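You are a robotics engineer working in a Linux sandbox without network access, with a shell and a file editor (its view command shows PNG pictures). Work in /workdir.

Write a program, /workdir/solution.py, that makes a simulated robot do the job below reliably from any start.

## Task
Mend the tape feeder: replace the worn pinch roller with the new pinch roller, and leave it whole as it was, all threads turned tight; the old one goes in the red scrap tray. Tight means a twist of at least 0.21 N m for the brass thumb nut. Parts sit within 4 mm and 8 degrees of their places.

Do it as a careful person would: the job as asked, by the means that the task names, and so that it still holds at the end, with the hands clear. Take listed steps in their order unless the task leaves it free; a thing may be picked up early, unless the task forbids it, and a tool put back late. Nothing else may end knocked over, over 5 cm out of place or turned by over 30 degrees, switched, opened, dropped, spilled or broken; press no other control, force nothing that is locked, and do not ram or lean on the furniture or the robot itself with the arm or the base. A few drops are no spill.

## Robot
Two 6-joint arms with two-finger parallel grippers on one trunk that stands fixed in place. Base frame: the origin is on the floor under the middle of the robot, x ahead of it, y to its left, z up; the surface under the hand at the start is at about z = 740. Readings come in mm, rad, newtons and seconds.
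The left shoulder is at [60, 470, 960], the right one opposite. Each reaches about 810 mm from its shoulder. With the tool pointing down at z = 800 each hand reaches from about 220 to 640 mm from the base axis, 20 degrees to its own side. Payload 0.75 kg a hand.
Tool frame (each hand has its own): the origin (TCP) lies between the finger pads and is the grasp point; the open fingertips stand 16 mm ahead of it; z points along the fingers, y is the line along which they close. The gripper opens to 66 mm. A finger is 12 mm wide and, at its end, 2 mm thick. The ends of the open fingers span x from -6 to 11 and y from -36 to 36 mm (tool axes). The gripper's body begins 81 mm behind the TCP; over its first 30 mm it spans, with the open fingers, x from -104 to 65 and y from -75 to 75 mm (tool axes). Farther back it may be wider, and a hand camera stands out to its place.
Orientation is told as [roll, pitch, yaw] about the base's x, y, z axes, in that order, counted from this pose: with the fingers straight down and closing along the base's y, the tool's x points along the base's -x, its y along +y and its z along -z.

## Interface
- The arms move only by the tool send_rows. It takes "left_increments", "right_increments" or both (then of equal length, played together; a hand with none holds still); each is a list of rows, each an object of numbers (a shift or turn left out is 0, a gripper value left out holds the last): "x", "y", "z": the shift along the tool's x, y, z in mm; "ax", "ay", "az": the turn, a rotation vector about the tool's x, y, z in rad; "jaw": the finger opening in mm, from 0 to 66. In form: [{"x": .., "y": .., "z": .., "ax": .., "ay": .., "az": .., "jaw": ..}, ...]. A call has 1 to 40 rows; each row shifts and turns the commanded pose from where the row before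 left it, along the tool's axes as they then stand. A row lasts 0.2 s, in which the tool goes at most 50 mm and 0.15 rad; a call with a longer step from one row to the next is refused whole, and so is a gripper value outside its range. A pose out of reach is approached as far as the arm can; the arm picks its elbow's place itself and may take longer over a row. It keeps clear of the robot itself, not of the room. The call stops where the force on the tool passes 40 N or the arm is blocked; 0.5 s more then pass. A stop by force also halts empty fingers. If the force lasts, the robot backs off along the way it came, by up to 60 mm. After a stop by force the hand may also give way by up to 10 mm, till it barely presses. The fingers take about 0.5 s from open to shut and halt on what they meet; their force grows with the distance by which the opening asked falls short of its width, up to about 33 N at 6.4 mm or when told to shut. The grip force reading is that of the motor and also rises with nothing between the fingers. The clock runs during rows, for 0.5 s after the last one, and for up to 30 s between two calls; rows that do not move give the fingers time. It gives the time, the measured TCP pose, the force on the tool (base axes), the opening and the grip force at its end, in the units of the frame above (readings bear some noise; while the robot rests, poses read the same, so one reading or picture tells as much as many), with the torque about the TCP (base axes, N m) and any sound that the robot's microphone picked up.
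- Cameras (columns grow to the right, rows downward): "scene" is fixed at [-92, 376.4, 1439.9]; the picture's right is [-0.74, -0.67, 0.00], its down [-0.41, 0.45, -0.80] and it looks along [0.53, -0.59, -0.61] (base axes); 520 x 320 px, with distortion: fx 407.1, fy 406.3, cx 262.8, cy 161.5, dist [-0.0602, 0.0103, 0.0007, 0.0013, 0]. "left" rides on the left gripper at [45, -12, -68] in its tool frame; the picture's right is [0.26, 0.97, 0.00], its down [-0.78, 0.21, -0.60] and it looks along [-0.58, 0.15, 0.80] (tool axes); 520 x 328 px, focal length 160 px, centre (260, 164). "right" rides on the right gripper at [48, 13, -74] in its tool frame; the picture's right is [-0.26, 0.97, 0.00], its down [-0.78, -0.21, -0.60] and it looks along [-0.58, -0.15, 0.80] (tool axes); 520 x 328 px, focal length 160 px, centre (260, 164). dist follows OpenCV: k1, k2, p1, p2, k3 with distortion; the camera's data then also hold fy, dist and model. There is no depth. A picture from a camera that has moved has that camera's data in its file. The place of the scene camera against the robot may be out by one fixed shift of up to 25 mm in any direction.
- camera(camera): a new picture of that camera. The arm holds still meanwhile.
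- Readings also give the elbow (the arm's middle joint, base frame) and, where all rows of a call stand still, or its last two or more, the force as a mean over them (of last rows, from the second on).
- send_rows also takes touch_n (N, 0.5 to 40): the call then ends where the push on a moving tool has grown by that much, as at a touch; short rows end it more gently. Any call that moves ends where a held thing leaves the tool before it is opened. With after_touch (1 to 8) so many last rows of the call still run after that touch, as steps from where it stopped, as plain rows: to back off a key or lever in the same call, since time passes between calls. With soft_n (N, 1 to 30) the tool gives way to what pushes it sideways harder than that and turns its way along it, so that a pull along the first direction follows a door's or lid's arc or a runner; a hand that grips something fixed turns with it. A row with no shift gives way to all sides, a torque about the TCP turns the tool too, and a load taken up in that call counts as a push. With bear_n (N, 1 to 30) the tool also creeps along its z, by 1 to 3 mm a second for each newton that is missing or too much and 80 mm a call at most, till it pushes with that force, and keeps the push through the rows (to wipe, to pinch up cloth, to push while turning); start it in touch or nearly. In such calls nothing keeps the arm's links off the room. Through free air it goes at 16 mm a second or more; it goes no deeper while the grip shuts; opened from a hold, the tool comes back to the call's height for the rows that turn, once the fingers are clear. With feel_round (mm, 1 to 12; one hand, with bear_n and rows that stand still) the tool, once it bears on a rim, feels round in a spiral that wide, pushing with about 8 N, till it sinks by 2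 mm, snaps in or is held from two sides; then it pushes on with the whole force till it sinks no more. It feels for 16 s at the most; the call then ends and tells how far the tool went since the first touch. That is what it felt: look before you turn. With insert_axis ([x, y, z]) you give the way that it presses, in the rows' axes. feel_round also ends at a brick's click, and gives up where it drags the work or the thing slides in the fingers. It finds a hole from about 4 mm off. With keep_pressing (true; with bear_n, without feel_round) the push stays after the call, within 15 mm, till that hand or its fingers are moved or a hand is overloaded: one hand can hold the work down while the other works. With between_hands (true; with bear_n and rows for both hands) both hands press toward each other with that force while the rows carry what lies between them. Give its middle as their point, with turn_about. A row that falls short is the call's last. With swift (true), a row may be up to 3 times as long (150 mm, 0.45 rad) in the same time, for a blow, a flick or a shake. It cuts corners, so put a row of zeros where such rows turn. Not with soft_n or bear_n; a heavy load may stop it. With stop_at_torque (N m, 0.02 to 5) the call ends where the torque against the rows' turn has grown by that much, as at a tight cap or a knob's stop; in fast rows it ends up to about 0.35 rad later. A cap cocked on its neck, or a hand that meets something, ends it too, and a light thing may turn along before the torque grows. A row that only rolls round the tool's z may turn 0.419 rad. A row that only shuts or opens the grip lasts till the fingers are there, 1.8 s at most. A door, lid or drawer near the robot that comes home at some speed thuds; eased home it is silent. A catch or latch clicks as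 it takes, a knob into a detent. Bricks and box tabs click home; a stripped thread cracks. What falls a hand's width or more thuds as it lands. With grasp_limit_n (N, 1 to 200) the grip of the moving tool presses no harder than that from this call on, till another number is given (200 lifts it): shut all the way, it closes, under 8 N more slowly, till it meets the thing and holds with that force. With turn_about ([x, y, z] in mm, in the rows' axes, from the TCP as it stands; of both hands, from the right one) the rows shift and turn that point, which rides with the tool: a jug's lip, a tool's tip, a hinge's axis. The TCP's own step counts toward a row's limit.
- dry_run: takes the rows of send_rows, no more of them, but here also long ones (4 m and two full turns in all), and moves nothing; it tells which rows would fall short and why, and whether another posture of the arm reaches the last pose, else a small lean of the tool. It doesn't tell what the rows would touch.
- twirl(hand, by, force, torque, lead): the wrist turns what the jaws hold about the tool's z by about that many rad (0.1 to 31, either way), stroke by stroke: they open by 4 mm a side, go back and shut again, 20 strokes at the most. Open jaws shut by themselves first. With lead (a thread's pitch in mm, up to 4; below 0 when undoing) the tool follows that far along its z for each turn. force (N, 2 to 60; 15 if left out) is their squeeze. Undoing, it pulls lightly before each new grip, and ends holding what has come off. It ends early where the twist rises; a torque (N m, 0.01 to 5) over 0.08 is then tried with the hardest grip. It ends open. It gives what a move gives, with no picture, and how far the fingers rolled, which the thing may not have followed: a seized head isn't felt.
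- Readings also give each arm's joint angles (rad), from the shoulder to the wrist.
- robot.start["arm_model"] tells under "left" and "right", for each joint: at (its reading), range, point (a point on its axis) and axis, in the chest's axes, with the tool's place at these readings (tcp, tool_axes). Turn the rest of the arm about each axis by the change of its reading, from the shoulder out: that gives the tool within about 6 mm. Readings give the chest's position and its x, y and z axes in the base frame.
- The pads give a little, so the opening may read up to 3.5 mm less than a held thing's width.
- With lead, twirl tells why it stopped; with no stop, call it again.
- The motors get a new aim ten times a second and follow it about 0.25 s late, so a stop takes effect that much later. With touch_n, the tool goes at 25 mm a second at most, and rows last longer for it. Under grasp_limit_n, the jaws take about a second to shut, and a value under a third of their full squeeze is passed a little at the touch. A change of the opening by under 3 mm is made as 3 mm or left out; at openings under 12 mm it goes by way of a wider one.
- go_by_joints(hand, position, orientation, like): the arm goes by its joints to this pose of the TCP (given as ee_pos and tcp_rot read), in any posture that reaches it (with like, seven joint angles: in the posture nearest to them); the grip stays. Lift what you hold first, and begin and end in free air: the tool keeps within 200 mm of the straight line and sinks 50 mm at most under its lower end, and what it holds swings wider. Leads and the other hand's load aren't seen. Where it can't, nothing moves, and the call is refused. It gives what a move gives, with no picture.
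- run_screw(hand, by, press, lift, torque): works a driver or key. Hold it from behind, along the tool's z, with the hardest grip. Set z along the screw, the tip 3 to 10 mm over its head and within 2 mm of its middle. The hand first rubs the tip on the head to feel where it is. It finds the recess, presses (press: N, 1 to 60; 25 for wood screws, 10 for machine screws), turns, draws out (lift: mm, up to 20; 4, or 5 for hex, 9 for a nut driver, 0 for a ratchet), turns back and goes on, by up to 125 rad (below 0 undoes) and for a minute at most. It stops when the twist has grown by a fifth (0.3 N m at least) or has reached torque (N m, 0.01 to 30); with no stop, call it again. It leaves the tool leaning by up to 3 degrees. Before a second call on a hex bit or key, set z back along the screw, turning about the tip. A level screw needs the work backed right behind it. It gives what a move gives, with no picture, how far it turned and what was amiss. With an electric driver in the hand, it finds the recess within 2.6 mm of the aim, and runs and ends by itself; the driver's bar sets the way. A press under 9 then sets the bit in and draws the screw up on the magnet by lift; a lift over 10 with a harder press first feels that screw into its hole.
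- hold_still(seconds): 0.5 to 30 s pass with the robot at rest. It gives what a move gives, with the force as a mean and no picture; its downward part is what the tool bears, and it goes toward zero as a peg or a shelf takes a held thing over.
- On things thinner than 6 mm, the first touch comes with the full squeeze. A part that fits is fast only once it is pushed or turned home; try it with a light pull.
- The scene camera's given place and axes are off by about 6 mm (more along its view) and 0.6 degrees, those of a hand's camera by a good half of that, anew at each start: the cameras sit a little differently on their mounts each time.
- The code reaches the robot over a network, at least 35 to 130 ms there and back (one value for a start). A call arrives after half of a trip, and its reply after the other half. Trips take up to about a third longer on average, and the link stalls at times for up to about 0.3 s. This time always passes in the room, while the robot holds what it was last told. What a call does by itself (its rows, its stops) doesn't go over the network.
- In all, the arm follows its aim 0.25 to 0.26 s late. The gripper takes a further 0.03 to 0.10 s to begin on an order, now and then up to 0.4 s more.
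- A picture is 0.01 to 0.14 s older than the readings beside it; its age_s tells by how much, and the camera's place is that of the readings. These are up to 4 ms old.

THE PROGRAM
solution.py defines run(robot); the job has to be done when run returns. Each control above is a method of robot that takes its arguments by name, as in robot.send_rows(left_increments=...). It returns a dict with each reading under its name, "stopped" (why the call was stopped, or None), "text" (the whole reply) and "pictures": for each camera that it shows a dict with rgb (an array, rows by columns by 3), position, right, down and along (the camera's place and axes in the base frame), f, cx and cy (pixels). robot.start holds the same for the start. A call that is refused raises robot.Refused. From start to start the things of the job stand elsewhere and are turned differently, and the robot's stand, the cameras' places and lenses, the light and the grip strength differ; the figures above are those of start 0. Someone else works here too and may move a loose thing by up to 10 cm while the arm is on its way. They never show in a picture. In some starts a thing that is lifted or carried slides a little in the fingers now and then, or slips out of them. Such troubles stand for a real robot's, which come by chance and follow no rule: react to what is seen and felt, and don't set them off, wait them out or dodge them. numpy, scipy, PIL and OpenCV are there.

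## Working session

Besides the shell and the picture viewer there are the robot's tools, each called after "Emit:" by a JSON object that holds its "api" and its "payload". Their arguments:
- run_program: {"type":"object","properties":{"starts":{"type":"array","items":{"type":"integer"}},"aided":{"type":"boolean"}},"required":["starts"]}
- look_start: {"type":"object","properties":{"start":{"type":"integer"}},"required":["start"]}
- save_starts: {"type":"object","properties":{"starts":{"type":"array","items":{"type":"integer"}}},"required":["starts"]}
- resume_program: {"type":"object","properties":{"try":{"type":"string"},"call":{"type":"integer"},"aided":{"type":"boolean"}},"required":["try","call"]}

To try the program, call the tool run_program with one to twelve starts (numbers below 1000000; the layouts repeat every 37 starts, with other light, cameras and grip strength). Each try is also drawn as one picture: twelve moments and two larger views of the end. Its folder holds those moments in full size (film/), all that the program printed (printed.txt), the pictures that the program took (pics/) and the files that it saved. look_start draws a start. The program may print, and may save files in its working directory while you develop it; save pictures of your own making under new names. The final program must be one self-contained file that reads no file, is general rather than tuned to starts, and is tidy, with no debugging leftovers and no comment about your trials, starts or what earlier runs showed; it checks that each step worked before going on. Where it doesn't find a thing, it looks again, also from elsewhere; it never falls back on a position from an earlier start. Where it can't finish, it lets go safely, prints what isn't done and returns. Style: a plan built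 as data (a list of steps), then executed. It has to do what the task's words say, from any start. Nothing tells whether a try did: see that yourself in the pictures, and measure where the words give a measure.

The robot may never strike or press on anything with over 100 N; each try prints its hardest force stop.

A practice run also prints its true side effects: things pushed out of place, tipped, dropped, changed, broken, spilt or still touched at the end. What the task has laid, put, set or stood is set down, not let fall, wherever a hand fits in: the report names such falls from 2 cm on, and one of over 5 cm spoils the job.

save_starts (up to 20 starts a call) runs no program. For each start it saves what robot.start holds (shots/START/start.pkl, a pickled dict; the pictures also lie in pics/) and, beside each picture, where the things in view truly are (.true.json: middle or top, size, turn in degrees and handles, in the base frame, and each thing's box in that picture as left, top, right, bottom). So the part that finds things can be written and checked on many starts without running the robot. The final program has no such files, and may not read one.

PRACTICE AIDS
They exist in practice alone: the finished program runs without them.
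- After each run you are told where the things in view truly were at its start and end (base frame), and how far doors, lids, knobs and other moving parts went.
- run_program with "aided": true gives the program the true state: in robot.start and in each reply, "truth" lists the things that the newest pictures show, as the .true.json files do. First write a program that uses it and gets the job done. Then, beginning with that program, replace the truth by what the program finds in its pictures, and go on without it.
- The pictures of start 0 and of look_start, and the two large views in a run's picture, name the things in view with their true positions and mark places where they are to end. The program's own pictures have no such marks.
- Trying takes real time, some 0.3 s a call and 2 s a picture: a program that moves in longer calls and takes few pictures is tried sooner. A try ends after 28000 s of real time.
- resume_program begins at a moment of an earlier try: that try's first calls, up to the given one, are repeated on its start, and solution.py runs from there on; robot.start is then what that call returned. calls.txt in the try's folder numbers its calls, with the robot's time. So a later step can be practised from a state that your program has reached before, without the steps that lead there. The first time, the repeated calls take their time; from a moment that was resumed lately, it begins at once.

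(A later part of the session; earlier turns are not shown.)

```bash
cd /workdir; grep -E '^(go|zero|$)' runs/013_start16/out.txt | head -200 | cut -c1-150
```

```text
go t 9.8 q [ 892  691  555    3 1704   -4] lag [ 8  9 -5 -3 -4  4] dT [-1.6  4.  -3.5]
zero1 t 10.6 q [ 893  692  552    3 1705   -4] lag [ 7  8 -2 -3 -5  4] dT [-1.5  3.8 -3.6]
zero5 t 12.2 q [ 893  690  556    3 1702   -4] lag [ 7 10 -6 -3 -2  4] dT [-1.5  3.6 -3.7]
go t 15.8 q [ 189 -381 1959   16 1543  -15] lag [ 11  -9   1 -16   7  15] dT [-2.3 -1.1  1.8]
zero1 t 16.6 q [ 184 -382 1961   18 1544  -18] lag [ 16  -8  -1 -18   6  18] dT [-1.9 -0.2  2.3]
zero5 t 18.1 q [ 184 -383 1963   18 1543  -18] lag [ 16  -7  -3 -18   7  18] dT [-1.5 -0.1  2.5]
zero10 t 20.8 q [ 185 -384 1964   17 1544  -17] lag [ 15  -6  -4 -17   6  17] dT [-0.9  0.1  2.8]
go t 21.5 q [ 186 -384 1965   17 1544  -16] lag [ 22  -6  -5 -17   6  16] dT [-1.1  1.7  2.8]
go t 22.3 q [ 193 -385 1964   17 1547  -18] lag [ 23  -5  -4 -17   3  18] dT [-1.   2.2  2.5]
go t 23.1 q [ 200 -384 1964   17 1547  -17] lag [ 24  -6  -4 -17   3  17] dT [-1.1  2.4  2.5]
go t 23.9 q [ 198 -385 1963   17 1547  -20] lag [ 18  -5  -3 -17   3  20] dT [-0.7  0.8  2.4]
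go t 24.7 q [ 191 -386 1964   17 1548  -23] lag [ 17  -4  -4 -17   2  23] dT [-0.2  0.7  2.3]
go t 25.5 q [ 182 -386 1964   18 1548  -22] lag [ 18  -4  -4 -18   2  22] dT [-0.2  0.8  2.1]
go t 26.3 q [ 174 -386 1964   17 1548  -22] lag [ 18  -4  -4 -17   2  22] dT [-0.1  0.9  2.1]
go t 27.1 q [ 165 -386 1963   19 1550  -24] lag [ 19  -4  -3 -19   0  24] dT [0.  0.9 2. ]
go t 27.9 q [ 156 -386 1963   19 1548  -25] lag [ 20  -4  -3 -19   2  25] dT [-0.3  1.   2.1]
go t 28.7 q [ 155 -386 1963   19 1548  -25] lag [ 29  -4  -3 -19   2  25] dT [-0.7  3.1  2.1]
go t 29.5 q [ 164 -386 1963   19 1549  -23] lag [ 28  -4  -3 -19   1  23] dT [-0.7  2.9  1.9]
go t 30.3 q [ 171 -387 1964   19 1548  -23] lag [ 29  -3  -4 -19   2  23] dT [-0.4  3.2  2.1]

go t 31.1 q [ 176 -384 1963   19 1546  -23] lag [ 24  14  -3 -19   4  23] dT [ 0.9  2.2 -2.7]
go t 31.9 q [ 177 -364 1964   19 1547  -22] lag [ 23  14  -4 -19   3  22] dT [ 1.1  2.1 -2.3]
go t 32.6 q [ 179 -346 1964   16 1547  -20] lag [ 21  16  -4 -16   3  20] dT [ 1.2  2.3 -2.7]
go t 33.4 q [ 179 -344 1964   17 1547  -20] lag [ 21  -6  -4 -17   3  20] dT [-0.6  1.8  2.7]
go t 34.2 q [ 180 -356 1963   19 1548  -20] lag [ 20 -14  -3 -19   2  20] dT [-1.2  1.1  4.5]
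go t 35.0 q [ 180 -376 1964   19 1547  -19] lag [ 20 -14  -4 -19   3  19] dT [-1.3  0.8  4.6]
go t 35.8 q [ 179 -394 1964   18 1546  -20] lag [ 21 -16  -4 -18   4  20] dT [-1.9  1.2  5. ]
go t 36.6 q [ 180 -416 1963   17 1547  -19] lag [ 20 -14  -3 -17   3  19] dT [-1.8  1.1  4.5]
go t 37.4 q [ 180 -437 1964   17 1547  -19] lag [ 20 -13  -4 -17   3  19] dT [-1.6  1.   4.2]
go t 38.2 q [ 179 -439 1964   18 1547  -20] lag [ 21   9  -4 -18   3  20] dT [ 0.8  1.6 -0.9]
go t 39.0 q [ 179 -428 1964   17 1547  -21] lag [ 21  18  -4 -17   3  21] dT [ 1.7  2.1 -3.3]
go t 39.8 q [ 179 -407 1965   17 1547  -20] lag [ 21  17  -5 -17   3  20] dT [ 1.6  2.1 -2.6]

go t 40.6 q [ 179 -405 1969   18 1546  -21] lag [ 21  15  -1 -18   4  21] dT [ 0.7  1.8 -3.3]
go t 41.4 q [ 180 -404 1976   17 1546  -20] lag [ 20  14   0 -17   4  20] dT [ 0.3  1.5 -3.5]
go t 42.1 q [ 184 -404 1983   14 1546  -16] lag [ 16  14   1 -14   4  16] dT [ 0.2  1.2 -3.6]
go t 42.9 q [ 184 -404 1984   14 1547  -16] lag [ 16  14  -8 -14   3  16] dT [ 2.3  1.6 -0.9]
go t 43.7 q [ 181 -403 1983   18 1548  -18] lag [ 19  13 -15 -18   2  18] dT [3.6 1.6 1.4]
go t 44.5 q [ 181 -403 1974   17 1548  -18] lag [ 19  13 -14 -17   2  18] dT [3.3 1.8 1.1]
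go t 45.3 q [ 180 -403 1967   18 1548  -19] lag [ 20  13 -15 -18   2  19] dT [3.4 2.  1.4]
go t 46.0 q [ 180 -402 1958   18 1548  -20] lag [ 20  12 -14 -18   2  20] dT [3.3 2.1 1.5]
go t 46.9 q [ 179 -401 1950   18 1548  -21] lag [ 21  11 -14 -18   2  21] dT [3.2 2.4 1.5]
go t 47.6 q [ 180 -401 1949   17 1548  -19] lag [ 20  11  -5 -17   2  19] dT [ 1.4  1.8 -1. ]
go t 48.4 q [ 180 -402 1954   16 1548  -19] lag [ 20  12  -2 -16   2  19] dT [ 0.7  1.9 -2.4]
go t 49.2 q [ 181 -403 1961   17 1546  -19] lag [ 19  13  -1 -17   4  19] dT [ 0.5  1.5 -2.8]

go t 50.0 q [ 179 -402 1963   24 1547  -21] lag [ 21  12  -3 -16   3  21] dT [ 0.8  2.3 -1.9]
go t 50.8 q [ 181 -402 1964   29 1547  -19] lag [ 19  12  -4 -13   3  19] dT [ 1.   2.4 -1.8]
go t 51.6 q [ 183 -402 1964   34 1547  -17] lag [ 17  12  -4 -10   3  17] dT [ 0.8  2.5 -1.7]
go t 52.4 q [ 182 -401 1964   36 1548  -18] lag [ 18  11  -4 -20   2  18] dT [ 1.3  0.9 -1.5]
go t 53.2 q [ 183 -401 1965   24 1547  -16] lag [ 17  11  -5 -16   3  16] dT [ 1.3  1.1 -1.3]
go t 54.0 q [ 183 -401 1966   18 1546  -18] lag [ 17  11  -6 -18   4  18] dT [ 1.5  0.9 -1. ]
go t 54.8 q [ 183 -401 1966   17 1547  -19] lag [ 17  11  -6 -25   3  19] dT [ 1.8 -0.3 -0.9]
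go t 55.6 q [ 181 -402 1966    8 1547  -21] lag [ 19  12  -6 -24   3  21] dT [ 1.8  0.4 -0.9]
go t 56.4 q [ 180 -401 1966   -1 1548  -21] lag [ 20  11  -6 -23   2  21] dT [ 1.8  0.7 -1. ]
go t 57.2 q [ 184 -401 1966   -4 1548  -17] lag [ 16  11  -6 -12   2  17] dT [ 1.6  1.8 -0.9]
go t 58.0 q [ 183 -401 1966    1 1547  -18] lag [17 11 -6 -9  3 18] dT [ 1.3  2.9 -0.8]
go t 58.8 q [ 182 -401 1966   15 1547  -19] lag [ 18  11  -6 -15   3  19] dT [ 1.5  1.7 -0.9]

go t 59.5 q [ 182 -400 1965   14 1551  -19] lag [ 18  10  -5 -14   7  19] dT [ 0.4  1.6 -1. ]
go t 60.3 q [ 182 -401 1966   14 1555  -19] lag [ 18  11  -6 -14  11  19] dT [-0.2  1.5 -0.8]
go t 61.1 q [ 184 -400 1967   14 1562  -18] lag [ 16  10  -7 -14  12  18] dT [-0.3  1.1 -0.6]
go t 61.9 q [ 181 -400 1967   16 1564  -19] lag [ 19  10  -7 -16   2  19] dT [ 1.6  1.6 -0.6]
go t 62.7 q [ 180 -401 1966   17 1556  -21] lag [ 20  11  -6 -17   2  21] dT [ 1.6  1.7 -0.9]
go t 63.5 q [ 180 -401 1967   17 1548  -22] lag [ 20  11  -7 -17   2  22] dT [ 1.8  2.  -0.7]
go t 64.3 q [ 180 -401 1967   17 1546  -22] lag [ 20  11  -7 -17  -4  22] dT [ 2.8  2.2 -0.6]
go t 65.1 q [ 181 -400 1966   17 1540  -21] lag [ 19  10  -6 -17  -6  21] dT [ 2.9  2.1 -0.5]
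go t 65.9 q [ 181 -400 1966   17 1524  -21] lag [ 19  10  -6 -17   2  21] dT [ 1.5  1.8 -0.5]
go t 66.7 q [ 181 -400 1967   17 1526  -20] lag [ 19  10  -7 -17   8  20] dT [ 0.5  1.6 -0.4]
go t 67.5 q [ 180 -400 1968   17 1531  -21] lag [ 20  10  -8 -17  11  21] dT [ 0.   1.5 -0.4]
go t 68.3 q [ 179 -401 1968   19 1538  -23] lag [ 21  11  -8 -19  12  23] dT [-0.   1.4 -0.4]

go t 69.1 q [ 180 -400 1967   17 1544  -16] lag [ 20  10  -7 -17   6  24] dT [ 0.9  1.6 -0.4]
go t 69.9 q [ 180 -400 1967   16 1544   -7] lag [ 20  10  -7 -16   6  23] dT [ 0.9  1.8 -0.3]
go t 70.7 q [ 180 -401 1968   15 1543    2] lag [ 20  11  -8 -15   7  22] dT [ 0.9  2.1 -0.2]
go t 71.5 q [ 181 -400 1968   14 1544    3] lag [ 19  10  -8 -14   6  13] dT [ 1.   2.1 -0.1]
go t 72.3 q [ 183 -400 1968   14 1544    1] lag [ 17  10  -8 -14   6   7] dT [ 1.1  1.5 -0.1]
go t 73.0 q [ 180 -400 1968   18 1544  -20] lag [ 20  10  -8 -18   6  20] dT [ 1.1  1.7 -0.1]
go t 73.8 q [ 181 -400 1968   17 1544  -19] lag [ 19  10  -8 -17   6  11] dT [ 1.1  1.5 -0. ]
go t 74.6 q [ 181 -400 1968   17 1544  -31] lag [ 19  10  -8 -17   6  15] dT [ 1.1  1.5 -0. ]
go t 75.4 q [ 181 -400 1968   17 1544  -35] lag [ 19  10  -8 -17   6  11] dT [1.1 1.5 0.1]
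go t 76.2 q [ 181 -400 1969   17 1544  -35] lag [ 19  10  -9 -17   6  19] dT [1.2 1.5 0.1]
go t 77.0 q [ 182 -400 1968   15 1544  -27] lag [ 18  10  -8 -15   6  19] dT [1.1 1.7 0.1]
go t 77.8 q [ 182 -400 1969   17 1543  -21] lag [ 18  10  -9 -17   7  21] dT [1.2 1.3 0.1]

go t 81.5 q [ 897  677  577    2 1691    3] lag [  3  23 -27  -2   9  -3] dT [ 1.   3.  -4.5]
zero5 t 83.1 q [ 898  680  572    1 1691    3] lag [  2  20 -22  -1   9  -3] dT [ 0.7  2.2 -4.4]
go t 83.9 q [ 903  679  574    2 1689    2] lag [  5  21 -24  -2  11  -2] dT [-0.7  3.3 -4.2]
go t 84.7 q [ 911  683  566    2 1694    2] lag [  5  17 -16  -2   6  -2] dT [-0.8  3.  -4.5]
go t 85.4 q [ 921  691  550   -1 1706    3] lag [ 3  9  0  1 -6 -3] dT [-0.3  2.8 -4.6]
go t 86.2 q [ 928  691  552   -1 1700    3] lag [ 4  9 -2  1  0 -3] dT [-1.2  2.1 -4.4]
go t 87.0 q [ 927  693  550    0 1702    0] lag [-3  7  0  0 -2  0] dT [ 1.9 -0.3 -3.8]
go t 87.9 q [ 920  693  557   -2 1699    2] lag [-4  7 -7  2  1 -2] dT [ 2.1 -0.2 -1.3]
go t 88.7 q [ 911  695  546   -1 1706   -1] lag [-3  5  4  1 -6  1] dT [ 1.7  0.2 -4. ]
go t 89.5 q [ 903  692  550   -2 1704    1] lag [-3  8  0  2 -4 -1] dT [ 2.   0.3 -4. ]
go t 90.3 q [ 896  692  553   -2 1701    0] lag [-4  8 -3  2 -1  0] dT [ 2.1 -0.1 -3.7]
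go t 91.1 q [ 887  696  543   -2 1708    0] lag [-3  4  7  2 -8  0] dT [ 1.9  0.  -4.2]
go t 92.0 q [ 879  694  549   -2 1701   -2] lag [-3  6  1  2 -1  2] dT [ 1.3 -0.2 -3.5]
go t 92.8 q [ 869  694  551    0 1698   -2] lag [-1  6 -1  0  2  2] dT [ 0.7 -0.5 -3. ]
go t 93.5 q [ 871  694  555    0 1696    2] lag [ 5  6 -5  0  4 -2] dT [-2.   2.  -2.1]
go t 94.4 q [ 879  693  560    0 1694    1] lag [  5   7 -10   0   6  -1] dT [-2.   2.4 -0.8]
go t 95.2 q [ 888  696  550    0 1704    1] lag [ 4  4  0  0 -4 -1] dT [-0.9  2.2 -2.3]
go t 96.0 q [ 896  695  543    0 1709    1] lag [ 4  5  7  0 -9 -1] dT [-1.   2.7 -4.4]

go t 96.8 q [ 895  708  552    0 1700   -2] lag [ 5 12 -2  0  0  2] dT [-1.3  2.6 -5.9]
go t 97.6 q [ 896  726  557    0 1698   -1] lag [ 4 14 -7  0  2  1] dT [-1.   2.6 -6. ]
go t 98.4 q [ 896  752  549    0 1704   -1] lag [ 4  8  1  0 -4  1] dT [-0.9  2.3 -4.7]
go t 99.2 q [ 896  768  552    0 1702   -1] lag [ 4 12 -2  0 -2  1] dT [-0.9  2.2 -5.7]
go t 100.0 q [ 897  772  536   -2 1713   -1] lag [  3 -12  14   2 -13   1] dT [-1.6  1.6  2.9]
go t 100.8 q [ 897  770  546   -2 1703    0] lag [  3 -30   4   2  -3   0] dT [-2.7  0.1 16. ]
go t 101.5 q [ 897  761  540    2 1710    0] lag [  3 -41  10  -2 -10   0] dT [-2.4 -0.5 20. ]
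go t 102.3 q [ 897  736  550    0 1701    0] lag [  3 -36   0   0  -1   0] dT [-2.9 -1.2 20.3]
go t 103.1 q [ 898  718  546    0 1705    1] lag [  2 -38   4   0  -5  -1] dT [-2.9 -1.4 20.2]
go t 103.9 q [ 898  694  549    0 1705    1] lag [  2 -34   1   0  -5  -1] dT [-2.5 -1.3 18.8]
go t 104.8 q [ 898  678  542    0 1708    1] lag [  2 -38   8   0  -8  -1] dT [-2.9 -2.1 19.2]
go t 105.6 q [ 899  649  549    0 1701    2] lag [  1 -29   1   0  -1  -2] dT [-2.9 -2.3 15.8]
go t 106.4 q [ 898  652  547    0 1704    1] lag [  2 -12   3   0  -4  -1] dT [-1.6  0.1  5.8]
go t 107.4 q [ 898  649  569    0 1687    1] lag [  2  11 -19   0  13  -1] dT [-0.7  1.1 -0.3]
go t 108.2 q [ 898  672  541    0 1706    1] lag [ 2  8  9  0 -6 -1] dT [-0.3  1.7 -7.2]
go t 109.0 q [ 898  694  547    0 1706    1] lag [ 2  6  3  0 -6 -1] dT [-0.1  2.  -4. ]

go t 109.8 q [ 898  700  550    0 1702    1] lag [ 2  0  8  0 -2 -1] dT [-1.3  0.4 -2.5]
go t 110.6 q [ 898  700  553    0 1706    1] lag [ 2  0 13  0 -6 -1] dT [-1.   0.5 -4.1]
go t 111.5 q [ 898  706  551    2 1714    1] lag [  2  -6  23  -2 -14  -1] dT [-0.8  0.4 -3.7]
go t 112.3 q [ 898  704  561    0 1711    0] lag [  2  -4  21   0 -11   0] dT [-1.3  0.6 -4.4]
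go t 113.1 q [ 898  712  539    0 1725    1] lag [  2 -12  35   0 -25  -1] dT [-0.7  0.9 -3.9]
go t 113.9 q [ 897  716  547    0 1711    0] lag [  3 -16  19   0 -11   0] dT [-2.   0.   3.1]
go t 114.8 q [ 898  714  555   -2 1702    1] lag [  2 -14   3   2  -2  -1] dT [-1.8  0.   6.9]
go t 115.5 q [ 898  712  545   -2 1708    1] lag [  2 -12   5   2  -8  -1] dT [-1.   0.9  5.6]
go t 116.3 q [ 898  714  512   -2 1722    1] lag [  2 -14  30   2 -22  -1] dT [-0.9  1.  -1.3]
go t 117.1 q [ 898  712  516   -2 1715    1] lag [  2 -12  18   2 -15  -1] dT [-1.1  1.   1.4]
go t 117.9 q [ 898  713  520   -1 1706    1] lag [  2 -13   6   1  -6  -1] dT [-1.5  0.5  5.7]
go t 118.7 q [ 898  713  506   -2 1710    1] lag [  2 -13  12   2 -10  -1] dT [-1.5  0.7  3.7]
go t 119.5 q [ 898  712  529    0 1696    1] lag [  2 -12  -3   0   4  -1] dT [-1.9 -0.6  7.9]
go t 120.3 q [ 899  713  532   -2 1700    1] lag [  1 -13   2   2   0  -1] dT [-1.8 -0.3  6.5]
go t 121.1 q [ 899  712  534    0 1699    2] lag [  1 -12   8   0   1  -2] dT [-1.9 -1.   4.2]
go t 121.9 q [ 898  714  538    0 1706    1] lag [  2 -14  12   0  -6  -1] dT [-1.5 -0.4  4. ]

go t 122.8 q [ 898  711  536    2 1711    2] lag [  2 -11  14   6 -11  -2] dT [-1.8  1.1  1.9]
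go t 123.6 q [ 898  712  549   10 1699    1] lag [  2 -12   1   6   1  -1] dT [-2.5  0.3  6.6]
go t 124.3 q [ 898  713  548   21 1701    2] lag [  2 -13   2   3  -1  -2] dT [-2.  -0.   6.7]
go t 125.1 q [ 898  712  550   29 1700    0] lag [  2 -12   0   3   0   0] dT [-1.9  0.3  6.4]
go t 125.9 q [ 898  713  542   29 1707    0] lag [  2 -13   8  -5  -7   0] dT [-0.3 -0.4  4.6]
go t 126.8 q [ 899  714  543   20 1703   -1] lag [  1 -14   7  -4  -3   1] dT [-0.9 -1.1  5.7]
go t 127.8 q [ 898  711  553   13 1697   -1] lag [  2 -11  -3  -5   3   1] dT [-0.9 -0.8  7.2]
go t 128.6 q [ 898  714  539    5 1708   -1] lag [  2 -14  11  -5  -8   1] dT [-0.5 -0.6  4.5]
go t 129.5 q [ 898  712  546   -3 1701   -1] lag [  2 -12   4  -5  -1   1] dT [-0.8 -0.9  5.3]
go t 130.6 q [ 898  710  551  -13 1695    2] lag [  2 -10  -1  -3   5  -2] dT [-1.3 -1.2  6.2]
go t 131.4 q [ 898  710  553  -19 1697    1] lag [  2 -10  -3  -5   3  -1] dT [-0.7 -0.9  6.4]
go t 132.2 q [ 898  712  550  -29 1700    0] lag [  2 -12   0  -3   0   0] dT [-0.9 -0.5  6.4]
go t 133.0 q [ 898  714  544  -22 1703    1] lag [  2 -14   6  -2  -3  -1] dT [-1.4 -0.4  6.3]
go t 133.8 q [ 898  715  542  -20 1705    3] lag [  2 -15   8   4  -5  -3] dT [-2.2  0.3  6. ]
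go t 134.6 q [ 899  711  550  -13 1701    2] lag [  1 -11   0   5  -1  -2] dT [-1.8  0.6  5.9]
go t 135.4 q [ 898  712  545   -4 1704    3] lag [  2 -12   5   4  -4  -3] dT [-1.8  0.4  5.6]

go t 136.2 q [ 899  714  546    0 1708    2] lag [  1 -14   4   0   0  -2] dT [-1.5 -0.8  6.3]
go t 137.0 q [ 898  709  537    0 1727    1] lag [  2  -9  13   0 -11  -1] dT [-0.7  0.8  1.3]
go t 137.8 q [ 899  712  536    0 1727    1] lag [  1 -12  14   0  -3  -1] dT [-1.9 -0.9  2.6]
go t 138.5 q [ 898  709  549    2 1730    2] lag [ 2 -9  1 -2  2 -2] dT [-1.4 -0.5  4.4]
go t 139.3 q [ 898  710  533    2 1738    1] lag [  2 -10  17  -2 -14  -1] dT [-0.6  0.7  0.5]
go t 140.1 q [ 898  711  532   -1 1725    3] lag [  2 -11  18   1  -9  -3] dT [-1.6 -0.2  0.8]
go t 140.9 q [ 898  710  534   -1 1718    3] lag [  2 -10  16   1 -10  -3] dT [-1.2  0.1  0.9]
go t 141.7 q [ 899  711  547   -3 1699    3] lag [  1 -11   3   3   1  -3] dT [-1.9 -0.3  4.9]
go t 142.5 q [ 899  712  542   -3 1700    3] lag [  1 -12   8   3  -8  -3] dT [-1.1  0.6  4.3]
go t 143.3 q [ 898  710  545   -3 1695    3] lag [  2 -10   5   3 -11  -3] dT [-0.7  1.5  4.3]
go t 144.2 q [ 899  710  537   -3 1686    3] lag [  1 -10  13   3 -10  -3] dT [-1.2  0.6  2.1]
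go t 145.0 q [ 899  714  553   -3 1667    3] lag [  1 -14  -3   3   1  -3] dT [-1.6 -0.   8.7]
go t 145.8 q [ 899  712  548    0 1672    2] lag [  1 -12   2   0   4  -2] dT [-1.8 -1.2  5.8]
go t 146.6 q [ 899  710  546    0 1688    1] lag [  1 -10   4   0  -4  -1] dT [-1.   0.2  4.7]
go t 147.5 q [ 899  710  567   -1 1677    4] lag [  1 -10 -17   1  15  -4] dT [-1.7 -1.  10.7]
go t 148.3 q [ 898  711  547   -1 1703    2] lag [  2 -11   3   1  -3  -2] dT [-1.5  0.3  5.2]

go t 149.1 q [ 898  709  550   -1 1700    2] lag [ 2 -9  0  1  0  6] dT [-1.5  0.2  4.9]
go t 149.9 q [ 898  711  541   -1 1710    8] lag [  2 -11   9   1 -10   8] dT [-1.   0.9  3.5]
go t 150.7 q [ 899  709  547    2 1702   14] lag [ 1 -9  3 -2 -2 10] dT [-0.4 -0.5  4.3]
go t 151.5 q [ 899  711  538    0 1712   24] lag [  1 -11  12   0 -12   8] dT [-0.4  0.6  2.9]
go t 152.3 q [ 898  712  535    1 1714   24] lag [  2 -12  15  -1 -14   0] dT [-0.4  0.6  2.6]
go t 153.1 q [ 899  708  541    1 1710   18] lag [  1  -8   9  -1 -10  -2] dT [-0.3  0.6  2.3]
go t 153.9 q [ 899  709  539    0 1711   12] lag [  1  -9  11   0 -11  -4] dT [-0.4  0.6  2.2]
go t 154.7 q [ 899  710  538    1 1712    7] lag [  1 -10  12  -1 -12  -7] dT [-0.4  0.5  2.2]
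go t 155.5 q [ 899  709  540   -1 1710   -7] lag [  1  -9  10   1 -10  -1] dT [-0.4  0.5  2.1]
go t 156.3 q [ 898  709  539    1 1710  -12] lag [  2  -9  11  -1 -10  -4] dT [-0.5  0.5  2.1]
go t 157.1 q [ 899  710  538    1 1711  -19] lag [  1 -10  12  -1 -11  -5] dT [-0.5  0.4  2.1]
go t 157.9 q [ 899  711  537    0 1705  -24] lag [  1 -11  13   0  -5  -8] dT [-1.5 -0.5  2.4]
go t 158.7 q [ 899  711  538    0 1705  -24] lag [  1 -11  12   0  -5   0] dT [-1.5 -0.5  2.5]
go t 159.5 q [ 899  711  538    0 1704  -19] lag [  1 -11  12   0  -4   3] dT [-1.3 -0.6  2.5]
go t 160.3 q [ 899  712  536    1 1706  -14] lag [  1 -12  14  -1  -6   6] dT [-1.3 -0.6  2.7]
go t 161.1 q [ 898  711  538    2 1705   -9] lag [  2 -11  12  -2  -5   9] dT [-1.2 -0.6  2.8]
```

```bash
cd /workdir; for s in 16 8; do sed -n '/settle/,$p' runs/013_start$s/out.txt | grep -v -E 'pic |^(left|right|chest)_?' | sed -E "s/\('new pinch[^)]*\), //; s/\('pressure [^)]*\), //; s/miss \[0. 0. 0.\] \[0. 0. 0.\]//; s/, \('worn.*//" | cut -c1-260; done | head -120
```

```text
  settle r t 186.9 inF [ 69.9   0.2 117.1] miss [0.2 0.1 0.8] [ 0.1  0.1 -0.2] lag [  5 -30   9   0  -3  -5] q6 0.00 F [6.8, 9.6, -1.5] [-0.19, 0.08, 0.02] jaw 45.1 0.2
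     truth [344.0, -7.0, 794.0] -86.0 [('brass thu', [-70.2, -0.1, 103.0], -86.0, 0), ('brass thu', [70.2, 0.1, 103.0], -86.0, 0)
     truth [344.0, -7.0, 794.0] -86.0 [('brass thu', [-70.2, -0.1, 103.0], -86.0, 0), ('brass thu', [70.2, 0.1, 103.0], -86.0, 0)
  roll -0.03 False r t 189.6 inF [ 70.    0.7 116.9]  lag [  1  -9   1   1   0 -14] q6 -0.02 F [1.9, 2.7, 0.7] [-0.11, 0.09, -0.12] jaw 26.7 33.4
  roll -0.03 False r t 190.4 inF [ 70.    0.7 116.9]  lag [  2 -10   2   1  -2 -13] q6 -0.05 F [0.9, 1.9, -0.8] [0.05, 0.0, -0.12] jaw 26.7 33.0
  roll -0.03 False r t 191.2 inF [ 70.    0.6 116.9]  lag [ 1 -9  1  2  0 -9] q6 -0.08 F [1.8, 2.9, 0.4] [0.02, 0.09, -0.14] jaw 26.7 33.1
  roll -0.03 False r t 192.0 inF [ 70.    0.6 116.9]  lag [  1 -10   2   2  -2  -8] q6 -0.11 F [-1.0, -1.5, -1.0] [0.14, -0.39, -0.05] jaw 26.7 33.2
  roll -0.03 False r t 192.8 inF [ 70.    0.6 116.9]  lag [  1  -9   1   1   0 -10] q6 -0.14 F [1.6, 2.8, 0.4] [-0.07, 0.05, -0.09] jaw 26.7 33.4
  roll -0.03 False r t 193.5 inF [ 70.    0.6 116.9]  lag [  1  -9   1   1   0 -12] q6 -0.17 F [2.1, 2.4, -0.4] [0.04, 0.15, -0.08] jaw 26.7 32.5
  roll -0.03 False r t 194.4 inF [ 70.    0.6 116.9]  lag [ 2 -9  1  1 -1 -8] q6 -0.20 F [0.7, 1.3, 0.2] [0.05, -0.02, -0.08] jaw 26.7 33.3
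  roll -0.03 False r t 195.2 inF [ 70.    0.6 116.9]  lag [  2  -9   1   0  -1 -12] q6 -0.23 F [1.6, 3.4, -0.4] [0.01, 0.09, -0.09] jaw 26.7 32.9
  roll -0.03 False r t 196.0 inF [ 70.    0.6 116.9]  lag [  1 -10   2   2  -2  -9] q6 -0.26 F [2.5, 2.5, 0.2] [-0.08, 0.24, -0.07] jaw 26.7 33.0
  roll -0.03 False r t 196.8 inF [ 69.9   0.6 116.9]  lag [  1  -9   0   2   1 -10] q6 -0.29 F [2.0, 2.9, 0.9] [-0.05, 0.28, -0.07] jaw 26.7 33.3
  roll -0.03 False r t 197.6 inF [ 69.8   0.5 116.9]  lag [  1  -8  -1   1   2 -12] q6 -0.32 F [1.9, 2.8, -0.1] [-0.04, 0.26, -0.06] jaw 26.7 33.4
  roll -0.03 False r t 198.3 inF [ 69.8   0.5 116.9]  lag [ 1 -9  0  1  1 -5] q6 -0.35 F [-0.4, -0.7, -0.7] [-0.01, -0.04, -0.05] jaw 26.7 32.9
  roll -0.03 False r t 199.1 inF [ 69.8   0.5 116.9]  lag [ 1 -9  0  1  1 -9] q6 -0.38 F [2.0, 2.4, -0.2] [-0.1, 0.13, -0.05] jaw 26.7 33.0
  roll -0.03 False r t 199.9 inF [ 69.8   0.5 116.9]  lag [ 1 -9  0  0  0 -9] q6 -0.41 F [0.2, 1.3, 0.6] [-0.04, 0.15, -0.08] jaw 26.7 33.4
     truth [344.0, -7.0, 794.0] -86.0 [('brass thu', [-70.2, -0.1, 103.0], -86.0, 0), ('brass thu', [70.2, 0.1, 103.0], -62.0, 0)
  roll -1.00 False r t 201.2 inF [ 69.9   0.2 117.1]  lag [ 1 -9  1  1 -2 -8] q6 -1.41 F [-1.1, -0.3, -0.6] [0.04, -0.19, -0.03] jaw 26.7 33.1
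     truth [344.0, -7.0, 794.0] -86.0 [('brass thu', [-70.2, -0.1, 103.0], -86.0, 0), ('brass thu', [70.2, 0.1, 103.0], -5.0, 0)
  roll 0.80 False r t 202.3 inF [ 69.8   0.4 117. ]  lag [ 2 -8 -1 -1  2 17] q6 -0.64 F [-2.4, -1.1, -1.2] [0.18, -0.13, 0.01] jaw 26.7 33.0
     truth [344.0, -7.0, 794.0] -86.0 [('brass thu', [-70.2, -0.1, 103.0], -86.0, 0), ('brass thu', [70.2, 0.1, 103.0], -50.0, 0)
  roll 0.03 False r t 203.2 inF [ 69.8   0.4 117. ]  lag [ 1 -8 -1  0  2 17] q6 -0.61 F [-3.3, -3.2, -0.4] [0.14, -0.16, 0.08] jaw 26.7 33.2
  roll 0.03 False r t 204.0 inF [ 69.8   0.4 117. ]  lag [ 2 -9  1 -1 -1 11] q6 -0.57 F [-1.6, -2.9, 0.3] [0.17, -0.2, 0.1] jaw 26.7 33.0
  roll 0.03 False r t 204.8 inF [ 69.8   0.5 117. ]  lag [  2 -10   2   0  -2   9] q6 -0.54 F [1.0, 0.8, 0.1] [-0.02, 0.18, 0.02] jaw 26.7 33.1
  roll 0.03 False r t 205.5 inF [ 69.8   0.5 117. ]  lag [ 2 -9  1 -1  0 11] q6 -0.51 F [-1.7, -2.6, 0.5] [0.14, -0.22, 0.09] jaw 26.7 32.7
  roll 0.03 False r t 206.3 inF [ 69.8   0.5 117. ]  lag [  1 -10   3   1  -3   8] q6 -0.48 F [1.3, 0.8, -0.3] [-0.03, 0.27, 0.03] jaw 26.7 32.6
     truth [344.0, -7.0, 794.0] -86.0 [('brass thu', [-70.2, -0.1, 103.0], -86.0, 0), ('brass thu', [70.2, 0.1, 103.0], -58.0, 0)
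  roll 0.03 False r t 207.2 inF [ 69.8   0.5 117. ]  lag [ 1 -9  2  0 -1 14] q6 -0.45 F [-1.8, -2.4, 0.2] [0.11, -0.21, 0.03] jaw 26.7 33.1
  roll 0.03 False r t 208.0 inF [ 69.8   0.5 117. ]  lag [ 1 -9  1  1 -1  9] q6 -0.42 F [1.2, 0.7, -1.1] [0.02, 0.2, 0.04] jaw 26.7 32.8
  roll 0.03 False r t 208.8 inF [ 69.8   0.5 117. ]  lag [  2 -10   2  -1  -2  13] q6 -0.39 F [-0.1, -0.8, -0.4] [0.09, -0.11, 0.07] jaw 26.7 33.4
  roll 0.03 False r t 209.6 inF [ 69.8   0.5 117. ]  lag [  2 -10   2  -1  -2  14] q6 -0.36 F [-1.0, -0.6, 0.5] [0.15, -0.08, 0.08] jaw 26.7 32.8
  roll 0.03 False r t 210.5 inF [ 69.9   0.6 116.9]  lag [  2 -10   2  -1  -2  11] q6 -0.33 F [0.7, 0.9, 0.1] [-0.01, 0.28, 0.02] jaw 26.7 33.4
     truth [344.0, -7.0, 794.0] -86.0 [('brass thu', [-70.2, -0.1, 103.0], -86.0, 0), ('brass thu', [70.2, 0.1, 103.0], -67.0, 0)
  roll 0.03 False r t 211.3 inF [ 69.8   0.5 117. ]  lag [ 2 -9  2  0 -2 11] q6 -0.30 F [-2.5, -3.0, 1.2] [0.17, -0.2, 0.03] jaw 26.7 33.3
  roll 0.03 False r t 212.1 inF [ 70.    0.6 116.9]  lag [ 2 -9  1  0 -1  8] q6 -0.27 F [1.1, 1.6, -0.7] [0.0, 0.25, 0.01] jaw 26.7 33.8
  roll 0.03 False r t 212.9 inF [ 70.    0.6 116.9]  lag [ 2 -9  1  0 -1  5] q6 -0.23 F [1.0, 1.1, -0.1] [0.06, 0.23, 0.01] jaw 26.7 32.8
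  roll 0.03 False r t 213.8 inF [ 70.    0.6 116.9]  lag [ 2 -9  1  1 -1  9] q6 -0.21 F [0.5, 0.3, 0.5] [0.12, 0.11, 0.04] jaw 26.7 32.9
  roll 0.03 False r t 214.6 inF [ 69.9   0.5 117. ]  lag [ 2 -9  1 -1 -1 12] q6 -0.18 F [-1.8, -1.0, -2.1] [0.19, -0.27, 0.12] jaw 26.7 33.3
     truth [344.0, -7.0, 794.0] -86.0 [('brass thu', [-70.2, -0.1, 103.0], -86.0, 0), ('brass thu', [70.2, 0.1, 103.0], -75.0, 0)
  roll 0.03 False r t 215.5 inF [ 69.9   0.6 116.9]  lag [ 2 -9  1 -1 -1 12] q6 -0.15 F [1.3, 0.9, 0.1] [0.05, 0.17, 0.07] jaw 26.7 32.9
  roll 0.03 False r t 216.3 inF [ 70.    0.6 116.9]  lag [ 2 -9  1  0  0 17] q6 -0.13 F [-0.9, -0.3, -0.4] [0.15, -0.26, 0.09] jaw 26.5 33.0
  roll 0.03 False r t 217.1 inF [ 69.9   0.5 117. ]  lag [  1 -10   3   1  -3  11] q6 -0.09 F [-2.2, -3.6, -3.5] [0.17, -0.34, 0.16] jaw 26.5 33.1
  roll 0.03 False r t 217.9 inF [ 69.9   0.5 117. ]  lag [  2 -10   3   0  -3  17] q6 -0.07 F [-1.4, -4.0, -2.9] [0.18, -0.25, 0.11] jaw 26.5 33.3
  roll 0.03 False r t 218.7 inF [ 70.    0.6 117. ]  lag [  1 -10   3   1  -3  13] q6 -0.03 F [0.2, 0.0, -0.6] [0.13, -0.18, 0.14] jaw 26.5 33.2
     truth [344.0, -7.0, 794.0] -86.0 [('brass thu', [-70.2, -0.1, 103.0], -86.0, 0), ('brass thu', [70.2, 0.1, 103.0], -84.0, 0)
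  roll 0.03 False r t 219.5 inF [ 70.    0.6 117. ]  lag [  2 -10   3   0  -3  20] q6 -0.01 F [-1.2, -1.4, 0.6] [0.16, -0.25, 0.17] jaw 26.5 32.2
  roll 0.03 False r t 220.3 inF [ 70.1   0.6 117. ]  lag [  1 -11   4   2  -6  20] q6 0.02 F [-0.9, 0.0, 1.0] [0.11, -0.26, 0.13] jaw 26.5 33.3
  roll 0.03 False r t 221.1 inF [ 70.2   0.4 117. ]  lag [  1 -11   4   2  -6  13] q6 0.06 F [-1.5, -1.1, 0.1] [0.12, -0.24, 0.05] jaw 26.5 33.4
  roll 0.03 False r t 221.9 inF [ 70.1   0.5 116.9]  lag [  1 -10   3   2  -5  15] q6 0.09 F [2.1, 2.1, 0.6] [-0.11, 0.16, 0.13] jaw 26.2 33.1
  roll 0.03 False r t 222.7 inF [ 70.1   0.5 116.9]  lag [  2 -10   3   0  -4  20] q6 0.11 F [-0.9, -1.0, 1.0] [-0.1, -0.12, 0.18] jaw 26.2 33.3
     truth [344.0, -7.0, 794.0] -86.0 [('brass thu', [-70.2, -0.1, 103.0], -86.0, 0), ('brass thu', [70.2, 0.1, 103.0], -89.0, 0)
  roll 0.03 False r t 223.6 inF [ 70.2   0.4 117. ]  lag [  1 -10   4   2  -6  16] q6 0.14 F [-2.8, -3.4, -0.4] [0.2, -0.06, 0.17] jaw 26.2 33.3
  roll 0.03 False r t 224.4 inF [ 70.1   0.5 117. ]  lag [  1 -10   3   2  -5  21] q6 0.17 F [1.0, 1.0, 0.6] [-0.24, -0.08, 0.23] jaw 26.2 33.3
  roll 0.03 False r t 225.2 inF [ 70.1   0.6 117. ]  lag [  2 -10   3   0  -4  22] q6 0.20 F [-1.5, -0.8, 0.1] [0.1, -0.22, 0.22] jaw 26.2 33.2
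  roll 0.03 False r t 226.0 inF [ 70.2   0.6 117. ]  lag [  1 -10   3   3  -5  21] q6 0.23 F [0.4, 0.5, -0.4] [0.08, 0.15, 0.23] jaw 26.2 33.5
  roll 0.03 False r t 226.8 inF [ 70.2   0.6 117. ]  lag [  1 -10   3   3  -5  28] q6 0.25 F [-0.3, -0.7, 0.3] [0.13, -0.17, 0.27] jaw 26.2 33.1
     truth [344.0, -7.0, 794.0] -86.0 [('brass thu', [-70.2, -0.1, 103.0], -86.0, 0), ('brass thu', [70.2, 0.1, 103.0], -95.0, 0)
  roll 0.03 False r t 227.7 inF [ 70.1   0.7 117. ]  lag [  2 -10   4   1  -4  32] q6 0.28 F [2.9, 3.5, 2.2] [-0.26, 0.04, 0.3] jaw 26.2 32.9
  roll 0.03 False r t 228.5 inF [ 70.1   0.7 117. ]  lag [  2 -10   3   1  -4  28] q6 0.31 F [-0.6, -1.6, 0.1] [0.1, -0.15, 0.35] jaw 26.2 33.0
  roll 0.03 False r t 229.3 inF [ 70.2   0.6 117. ]  lag [  1 -10   3   1  -4  33] q6 0.34 F [0.2, -1.3, -0.3] [0.16, -0.15, 0.35] jaw 26.2 32.6
  roll 0.03 False r t 230.1 inF [ 70.2   0.6 117. ]  lag [  2 -10   3   1  -5  30] q6 0.37 F [-0.5, -2.0, -0.2] [0.15, -0.1, 0.34] jaw 26.2 32.8
  roll 0.03 False r t 231.0 inF [ 70.2   0.6 117. ]  lag [  1 -10   2   2  -3  34] q6 0.40 F [-0.1, -0.6, -0.8] [0.1, -0.09, 0.44] jaw 26.2 33.1
     truth [344.0, -7.0, 794.0] -86.0 [('brass thu', [-70.2, -0.1, 103.0], -86.0, 0), ('brass thu', [70.2, 0.1, 103.0], -101.0, 0)
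  roll 0.03 False r t 231.9 inF [ 70.2   0.6 117. ]  lag [  2 -11   4   1  -6  39] q6 0.42 F [-0.8, -1.5, -0.9] [0.09, -0.06, 0.42] jaw 26.2 33.2
  roll 0.03 False r t 232.7 inF [ 70.2   0.6 117. ]  lag [  2 -10   4   1  -6  38] q6 0.45 F [2.2, 2.2, 0.8] [-0.22, 0.1, 0.47] jaw 26.2 32.9
  roll 0.03 False r t 233.5 inF [ 70.2   0.6 117. ]  lag [  2 -10   4   1  -5  46] q6 0.47 F [1.8, 2.4, 0.5] [-0.19, 0.04, 0.52] jaw 26.2 33.4
  roll 0.03 False r t 234.3 inF [ 70.2   0.5 117. ]  lag [  1 -10   3   2  -5  48] q6 0.50 F [2.3, 2.1, 1.8] [-0.23, 0.02, 0.57] jaw 26.2 32.8
  roll 0.03 False r t 235.2 inF [ 70.3   0.3 117. ]  lag [  2 -11   4   1  -7  44] q6 0.54 F [1.8, 1.5, -0.7] [-0.09, 0.2, 0.57] jaw 26.5 33.3
     truth [344.0, -7.0, 794.0] -86.0 [('brass thu', [-70.2, -0.1, 103.0], -86.0, 0), ('brass thu', [70.2, 0.1, 103.0], -106.0, 0)
     truth [344.0, -7.0, 794.0] -86.0 [('brass thu', [-70.2, -0.1, 103.0], -86.0, 0), ('brass thu', [70.2, 0.1, 103.0], -106.0, 0)
     truth [344.0, -7.0, 794.0] -86.0 [('brass thu', [-70.2, -0.1, 103.0], -86.0, 0), ('brass thu', [70.2, 0.1, 103.0], -106.0, 0)
  [call 274 twirl] None ['fingers rolled: -2.007', 'strokes: 3']
t: 253.9
fingers rolled: -2.007
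strokes: 3
     truth [344.0, -7.0, 794.0] -86.0 [('brass thu', [-70.2, -0.1, 103.0], -86.0, 0), ('brass thu', [70.2, 0.1, 103.0], 4.0, 0)
  [call 276 twirl] the grip shut on nothing ['fingers rolled: 2.199', 'strokes: 3', 'stopped: the grip shut on nothing']
t: 283.5
fingers rolled: 2.199
strokes: 3
stopped: the grip shut on nothing
     truth [344.0, -9.0, 794.0] -86.0 [('brass thu', [-70.1, 0.9, 103.0], -86.0, 0), ('brass thu', [70.1, -0.9, 103.0], -108.0, 0)
     truth [344.0, -9.0, 794.0] -86.0 [('brass thu', [-70.1, 0.9, 103.0], -86.0, 0), ('brass thu', [70.1, -0.9, 103.0], -108.0, 0)
  settle l t 179.4 inF [-70.5  -0.2 116. ] miss [-0.5  0.2 -0.3] [-0.  -0.1 -0.1] lag [ -4 -31   7   6  -4  -3] q6 -0.00 F [7.1, -9.5, -2.1] [0.21, 0.1, -0.01] jaw 45.0 0.1
     truth [441.0, 50.0, 794.0] -49.0 [('brass thu', [-69.4, -0.6, 103.0], -49.0, 0), ('brass thu', [70.2, -0.1, 103.0], -49.0, 0)
     truth [441.0, 50.0, 794.0] -49.0 [('brass thu', [-69.4, -0.6, 103.0], -49.0, 0), ('brass thu', [70.2, -0.1, 103.0], -49.0, 0)
  roll -0.03 False l t 182.0 inF [-70.9   0.  116.2]  lag [  0 -10   1   2  -2   9] q6 0.02 F [-3.3, 3.3, -0.6] [-0.16, -0.01, -0.14] jaw 27.0 32.8
  roll -0.03 False l t 182.7 inF [-70.9   0.  116.2]  lag [  0 -10   2   2  -2  10] q6 0.05 F [-3.5, 4.9, -0.6] [-0.2, 0.02, -0.14] jaw 27.0 32.6
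  roll -0.03 False l t 183.5 inF [-71.   -0.1 116.2]  lag [  0 -10   2   2  -3   9] q6 0.08 F [-6.4, 7.7, 0.1] [-0.31, -0.07, -0.11] jaw 27.0 33.0
  roll -0.03 False l t 184.3 inF [-70.9  -0.1 116.2]  lag [  0 -11   4   2  -5   5] q6 0.11 F [-6.2, 8.2, 0.0] [-0.37, -0.07, -0.11] jaw 27.0 33.1
  roll -0.03 False l t 185.0 inF [-71.   -0.2 116.2]  lag [ -1 -11   4   2  -6   4] q6 0.14 F [-6.4, 8.0, -0.2] [-0.33, -0.17, -0.08] jaw 27.0 33.3
  roll -0.03 False l t 185.8 inF [-71.   -0.2 116.2]  lag [ -1 -12   5   2  -8   6] q6 0.17 F [-8.0, 9.7, -0.2] [-0.33, -0.14, -0.07] jaw 27.0 32.9
  roll -0.03 False l t 186.5 inF [-70.9  -0.3 116.2]  lag [ -1 -13   7   2 -10   3] q6 0.20 F [-3.2, 4.7, 0.3] [-0.32, 0.01, -0.05] jaw 27.0 33.0
  roll -0.03 False l t 187.3 inF [-70.9  -0.3 116.2]  lag [ -1 -12   6   2  -8   0] q6 0.24 F [-4.3, 4.3, -0.5] [-0.34, -0.08, -0.07] jaw 27.0 33.1
  roll -0.03 False l t 188.1 inF [-70.9  -0.3 116.2]  lag [ -1 -13   6   2  -8   6] q6 0.26 F [-4.4, 5.2, -0.3] [-0.32, -0.09, -0.01] jaw 27.0 32.5
  roll -0.03 False l t 188.8 inF [-70.8  -0.3 116.2]  lag [ -1 -13   6   2  -7   1] q6 0.30 F [-3.7, 4.5, 0.0] [-0.32, -0.05, -0.04] jaw 27.0 32.6
  roll -0.03 False l t 189.6 inF [-70.8  -0.3 116.3]  lag [ -1 -13   7   2 -10   6] q6 0.32 F [-3.7, 4.3, 0.9] [-0.32, -0.02, -0.08] jaw 27.0 32.7
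  roll -0.03 False l t 190.4 inF [-70.9  -0.4 116.3]  lag [ -1 -13   8   2 -10   2] q6 0.36 F [-4.2, 4.6, -0.6] [-0.37, -0.08, -0.11] jaw 27.0 33.4
  roll -0.03 False l t 191.1 inF [-70.8  -0.5 116.3]  lag [ -1 -13   7   2  -9  -1] q6 0.39 F [-3.5, 5.9, -0.5] [-0.34, -0.08, -0.07] jaw 27.0 33.3
  roll -0.03 False l t 191.9 inF [-70.8  -0.5 116.3]  lag [ -1 -13   8   2 -10   3] q6 0.41 F [-3.4, 3.0, -0.6] [-0.28, 0.1, -0.05] jaw 27.0 32.8
     truth [441.0, 50.0, 794.0] -49.0 [('brass thu', [-69.4, -0.6, 103.0], -25.0, 0), ('brass thu', [70.2, -0.1, 103.0], -49.0, 0)
  roll -1.00 False l t 193.1 inF [-70.1  -1.1 116. ]  lag [ -3 -14   7   4  -6   6] q6 1.41 F [-2.0, 0.4, 1.0] [0.17, 0.24, -0.05] jaw 27.0 32.6
     truth [441.0, 50.0, 794.0] -49.0 [('brass thu', [-69.4, -0.6, 103.0], 32.0, 0), ('brass thu', [70.2, -0.1, 103.0], -49.0, 0)
  roll 0.80 False l t 194.1 inF [-70.6  -0.6 116.1]  lag [ -1 -14   7   2  -9 -21] q6 0.64 F [-2.4, 4.4, -0.5] [-0.29, -0.19, 0.01] jaw 27.0 33.2
     truth [441.0, 50.0, 794.0] -49.0 [('brass thu', [-69.4, -0.6, 103.0], -12.0, 0), ('brass thu', [70.2, -0.1, 103.0], -49.0, 0)
  roll 0.03 False l t 195.0 inF [-70.7  -0.5 116.1]  lag [ -2 -14   8   4  -9 -10] q6 0.60 F [-3.5, 2.1, 0.0] [-0.24, -0.04, 0.04] jaw 27.0 32.6
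  roll 0.03 False l t 195.7 inF [-70.7  -0.5 116.1]  lag [ -2 -13   7   4  -9  -8] q6 0.57 F [-4.4, 2.1, -0.2] [-0.36, -0.12, 0.06] jaw 27.0 33.0
  roll 0.03 False l t 196.5 inF [-70.7  -0.5 116.1]  lag [ -2 -14   9   3 -11 -11] q6 0.54 F [-3.1, 3.1, -0.1] [-0.32, -0.12, 0.03] jaw 27.0 32.8
  roll 0.03 False l t 197.3 inF [-70.8  -0.5 116.1]  lag [ -1 -14   8   3 -10 -12] q6 0.51 F [-5.9, 6.0, 0.1] [-0.36, -0.18, 0.03] jaw 27.0 33.1
  roll 0.03 False l t 198.0 inF [-70.8  -0.5 116.1]  lag [ -1 -14   7   3  -9 -10] q6 0.48 F [-0.3, -0.4, -0.7] [-0.26, 0.04, 0.06] jaw 27.0 32.8
     truth [441.0, 50.0, 794.0] -49.0 [('brass thu', [-69.4, -0.6, 103.0], -21.0, 0), ('brass thu', [70.2, -0.1, 103.0], -49.0, 0)
  roll 0.03 False l t 198.9 inF [-70.8  -0.3 116.1]  lag [ -1 -14   8   2 -10  -8] q6 0.45 F [-2.8, 2.1, 0.4] [-0.22, -0.07, 0.04] jaw 27.0 33.3
  roll 0.03 False l t 199.6 inF [-70.8  -0.3 116.1]  lag [ -1 -14   9   2 -11  -5] q6 0.41 F [-1.8, 1.4, -0.2] [-0.1, -0.04, 0.05] jaw 27.0 32.8
  roll 0.03 False l t 200.4 inF [-70.8  -0.3 116.1]  lag [ -1 -14   8   2 -10 -10] q6 0.39 F [-2.4, 0.8, 0.5] [-0.07, -0.06, 0.04] jaw 27.0 33.2
  roll 0.03 False l t 201.2 inF [-70.9  -0.3 116.1]  lag [ -1 -14   7   2 -10  -9] q6 0.36 F [1.0, -0.1, 0.5] [0.03, 0.03, 0.07] jaw 27.0 32.9
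  roll 0.03 False l t 201.9 inF [-70.8  -0.2 116.1]  lag [ -1 -14   8   2 -11  -7] q6 0.32 F [0.4, -0.8, 0.2] [0.14, 0.06, 0.09] jaw 27.0 32.6
     truth [441.0, 50.0, 794.0] -49.0 [('brass thu', [-69.4, -0.6, 103.0], -30.0, 0), ('brass thu', [70.2, -0.1, 103.0], -49.0, 0)
  roll 0.03 False l t 202.7 inF [-70.8  -0.2 116.1]  lag [ -1 -14   8   2 -10 -10] q6 0.30 F [-4.5, 1.8, 0.5] [-0.03, -0.15, 0.04] jaw 27.0 33.2
  roll 0.03 False l t 203.5 inF [-70.8  -0.2 116. ]  lag [ -1 -14   7   2  -9  -8] q6 0.27 F [-3.8, 2.6, 0.2] [0.03, -0.08, 0.09] jaw 27.0 32.7
```

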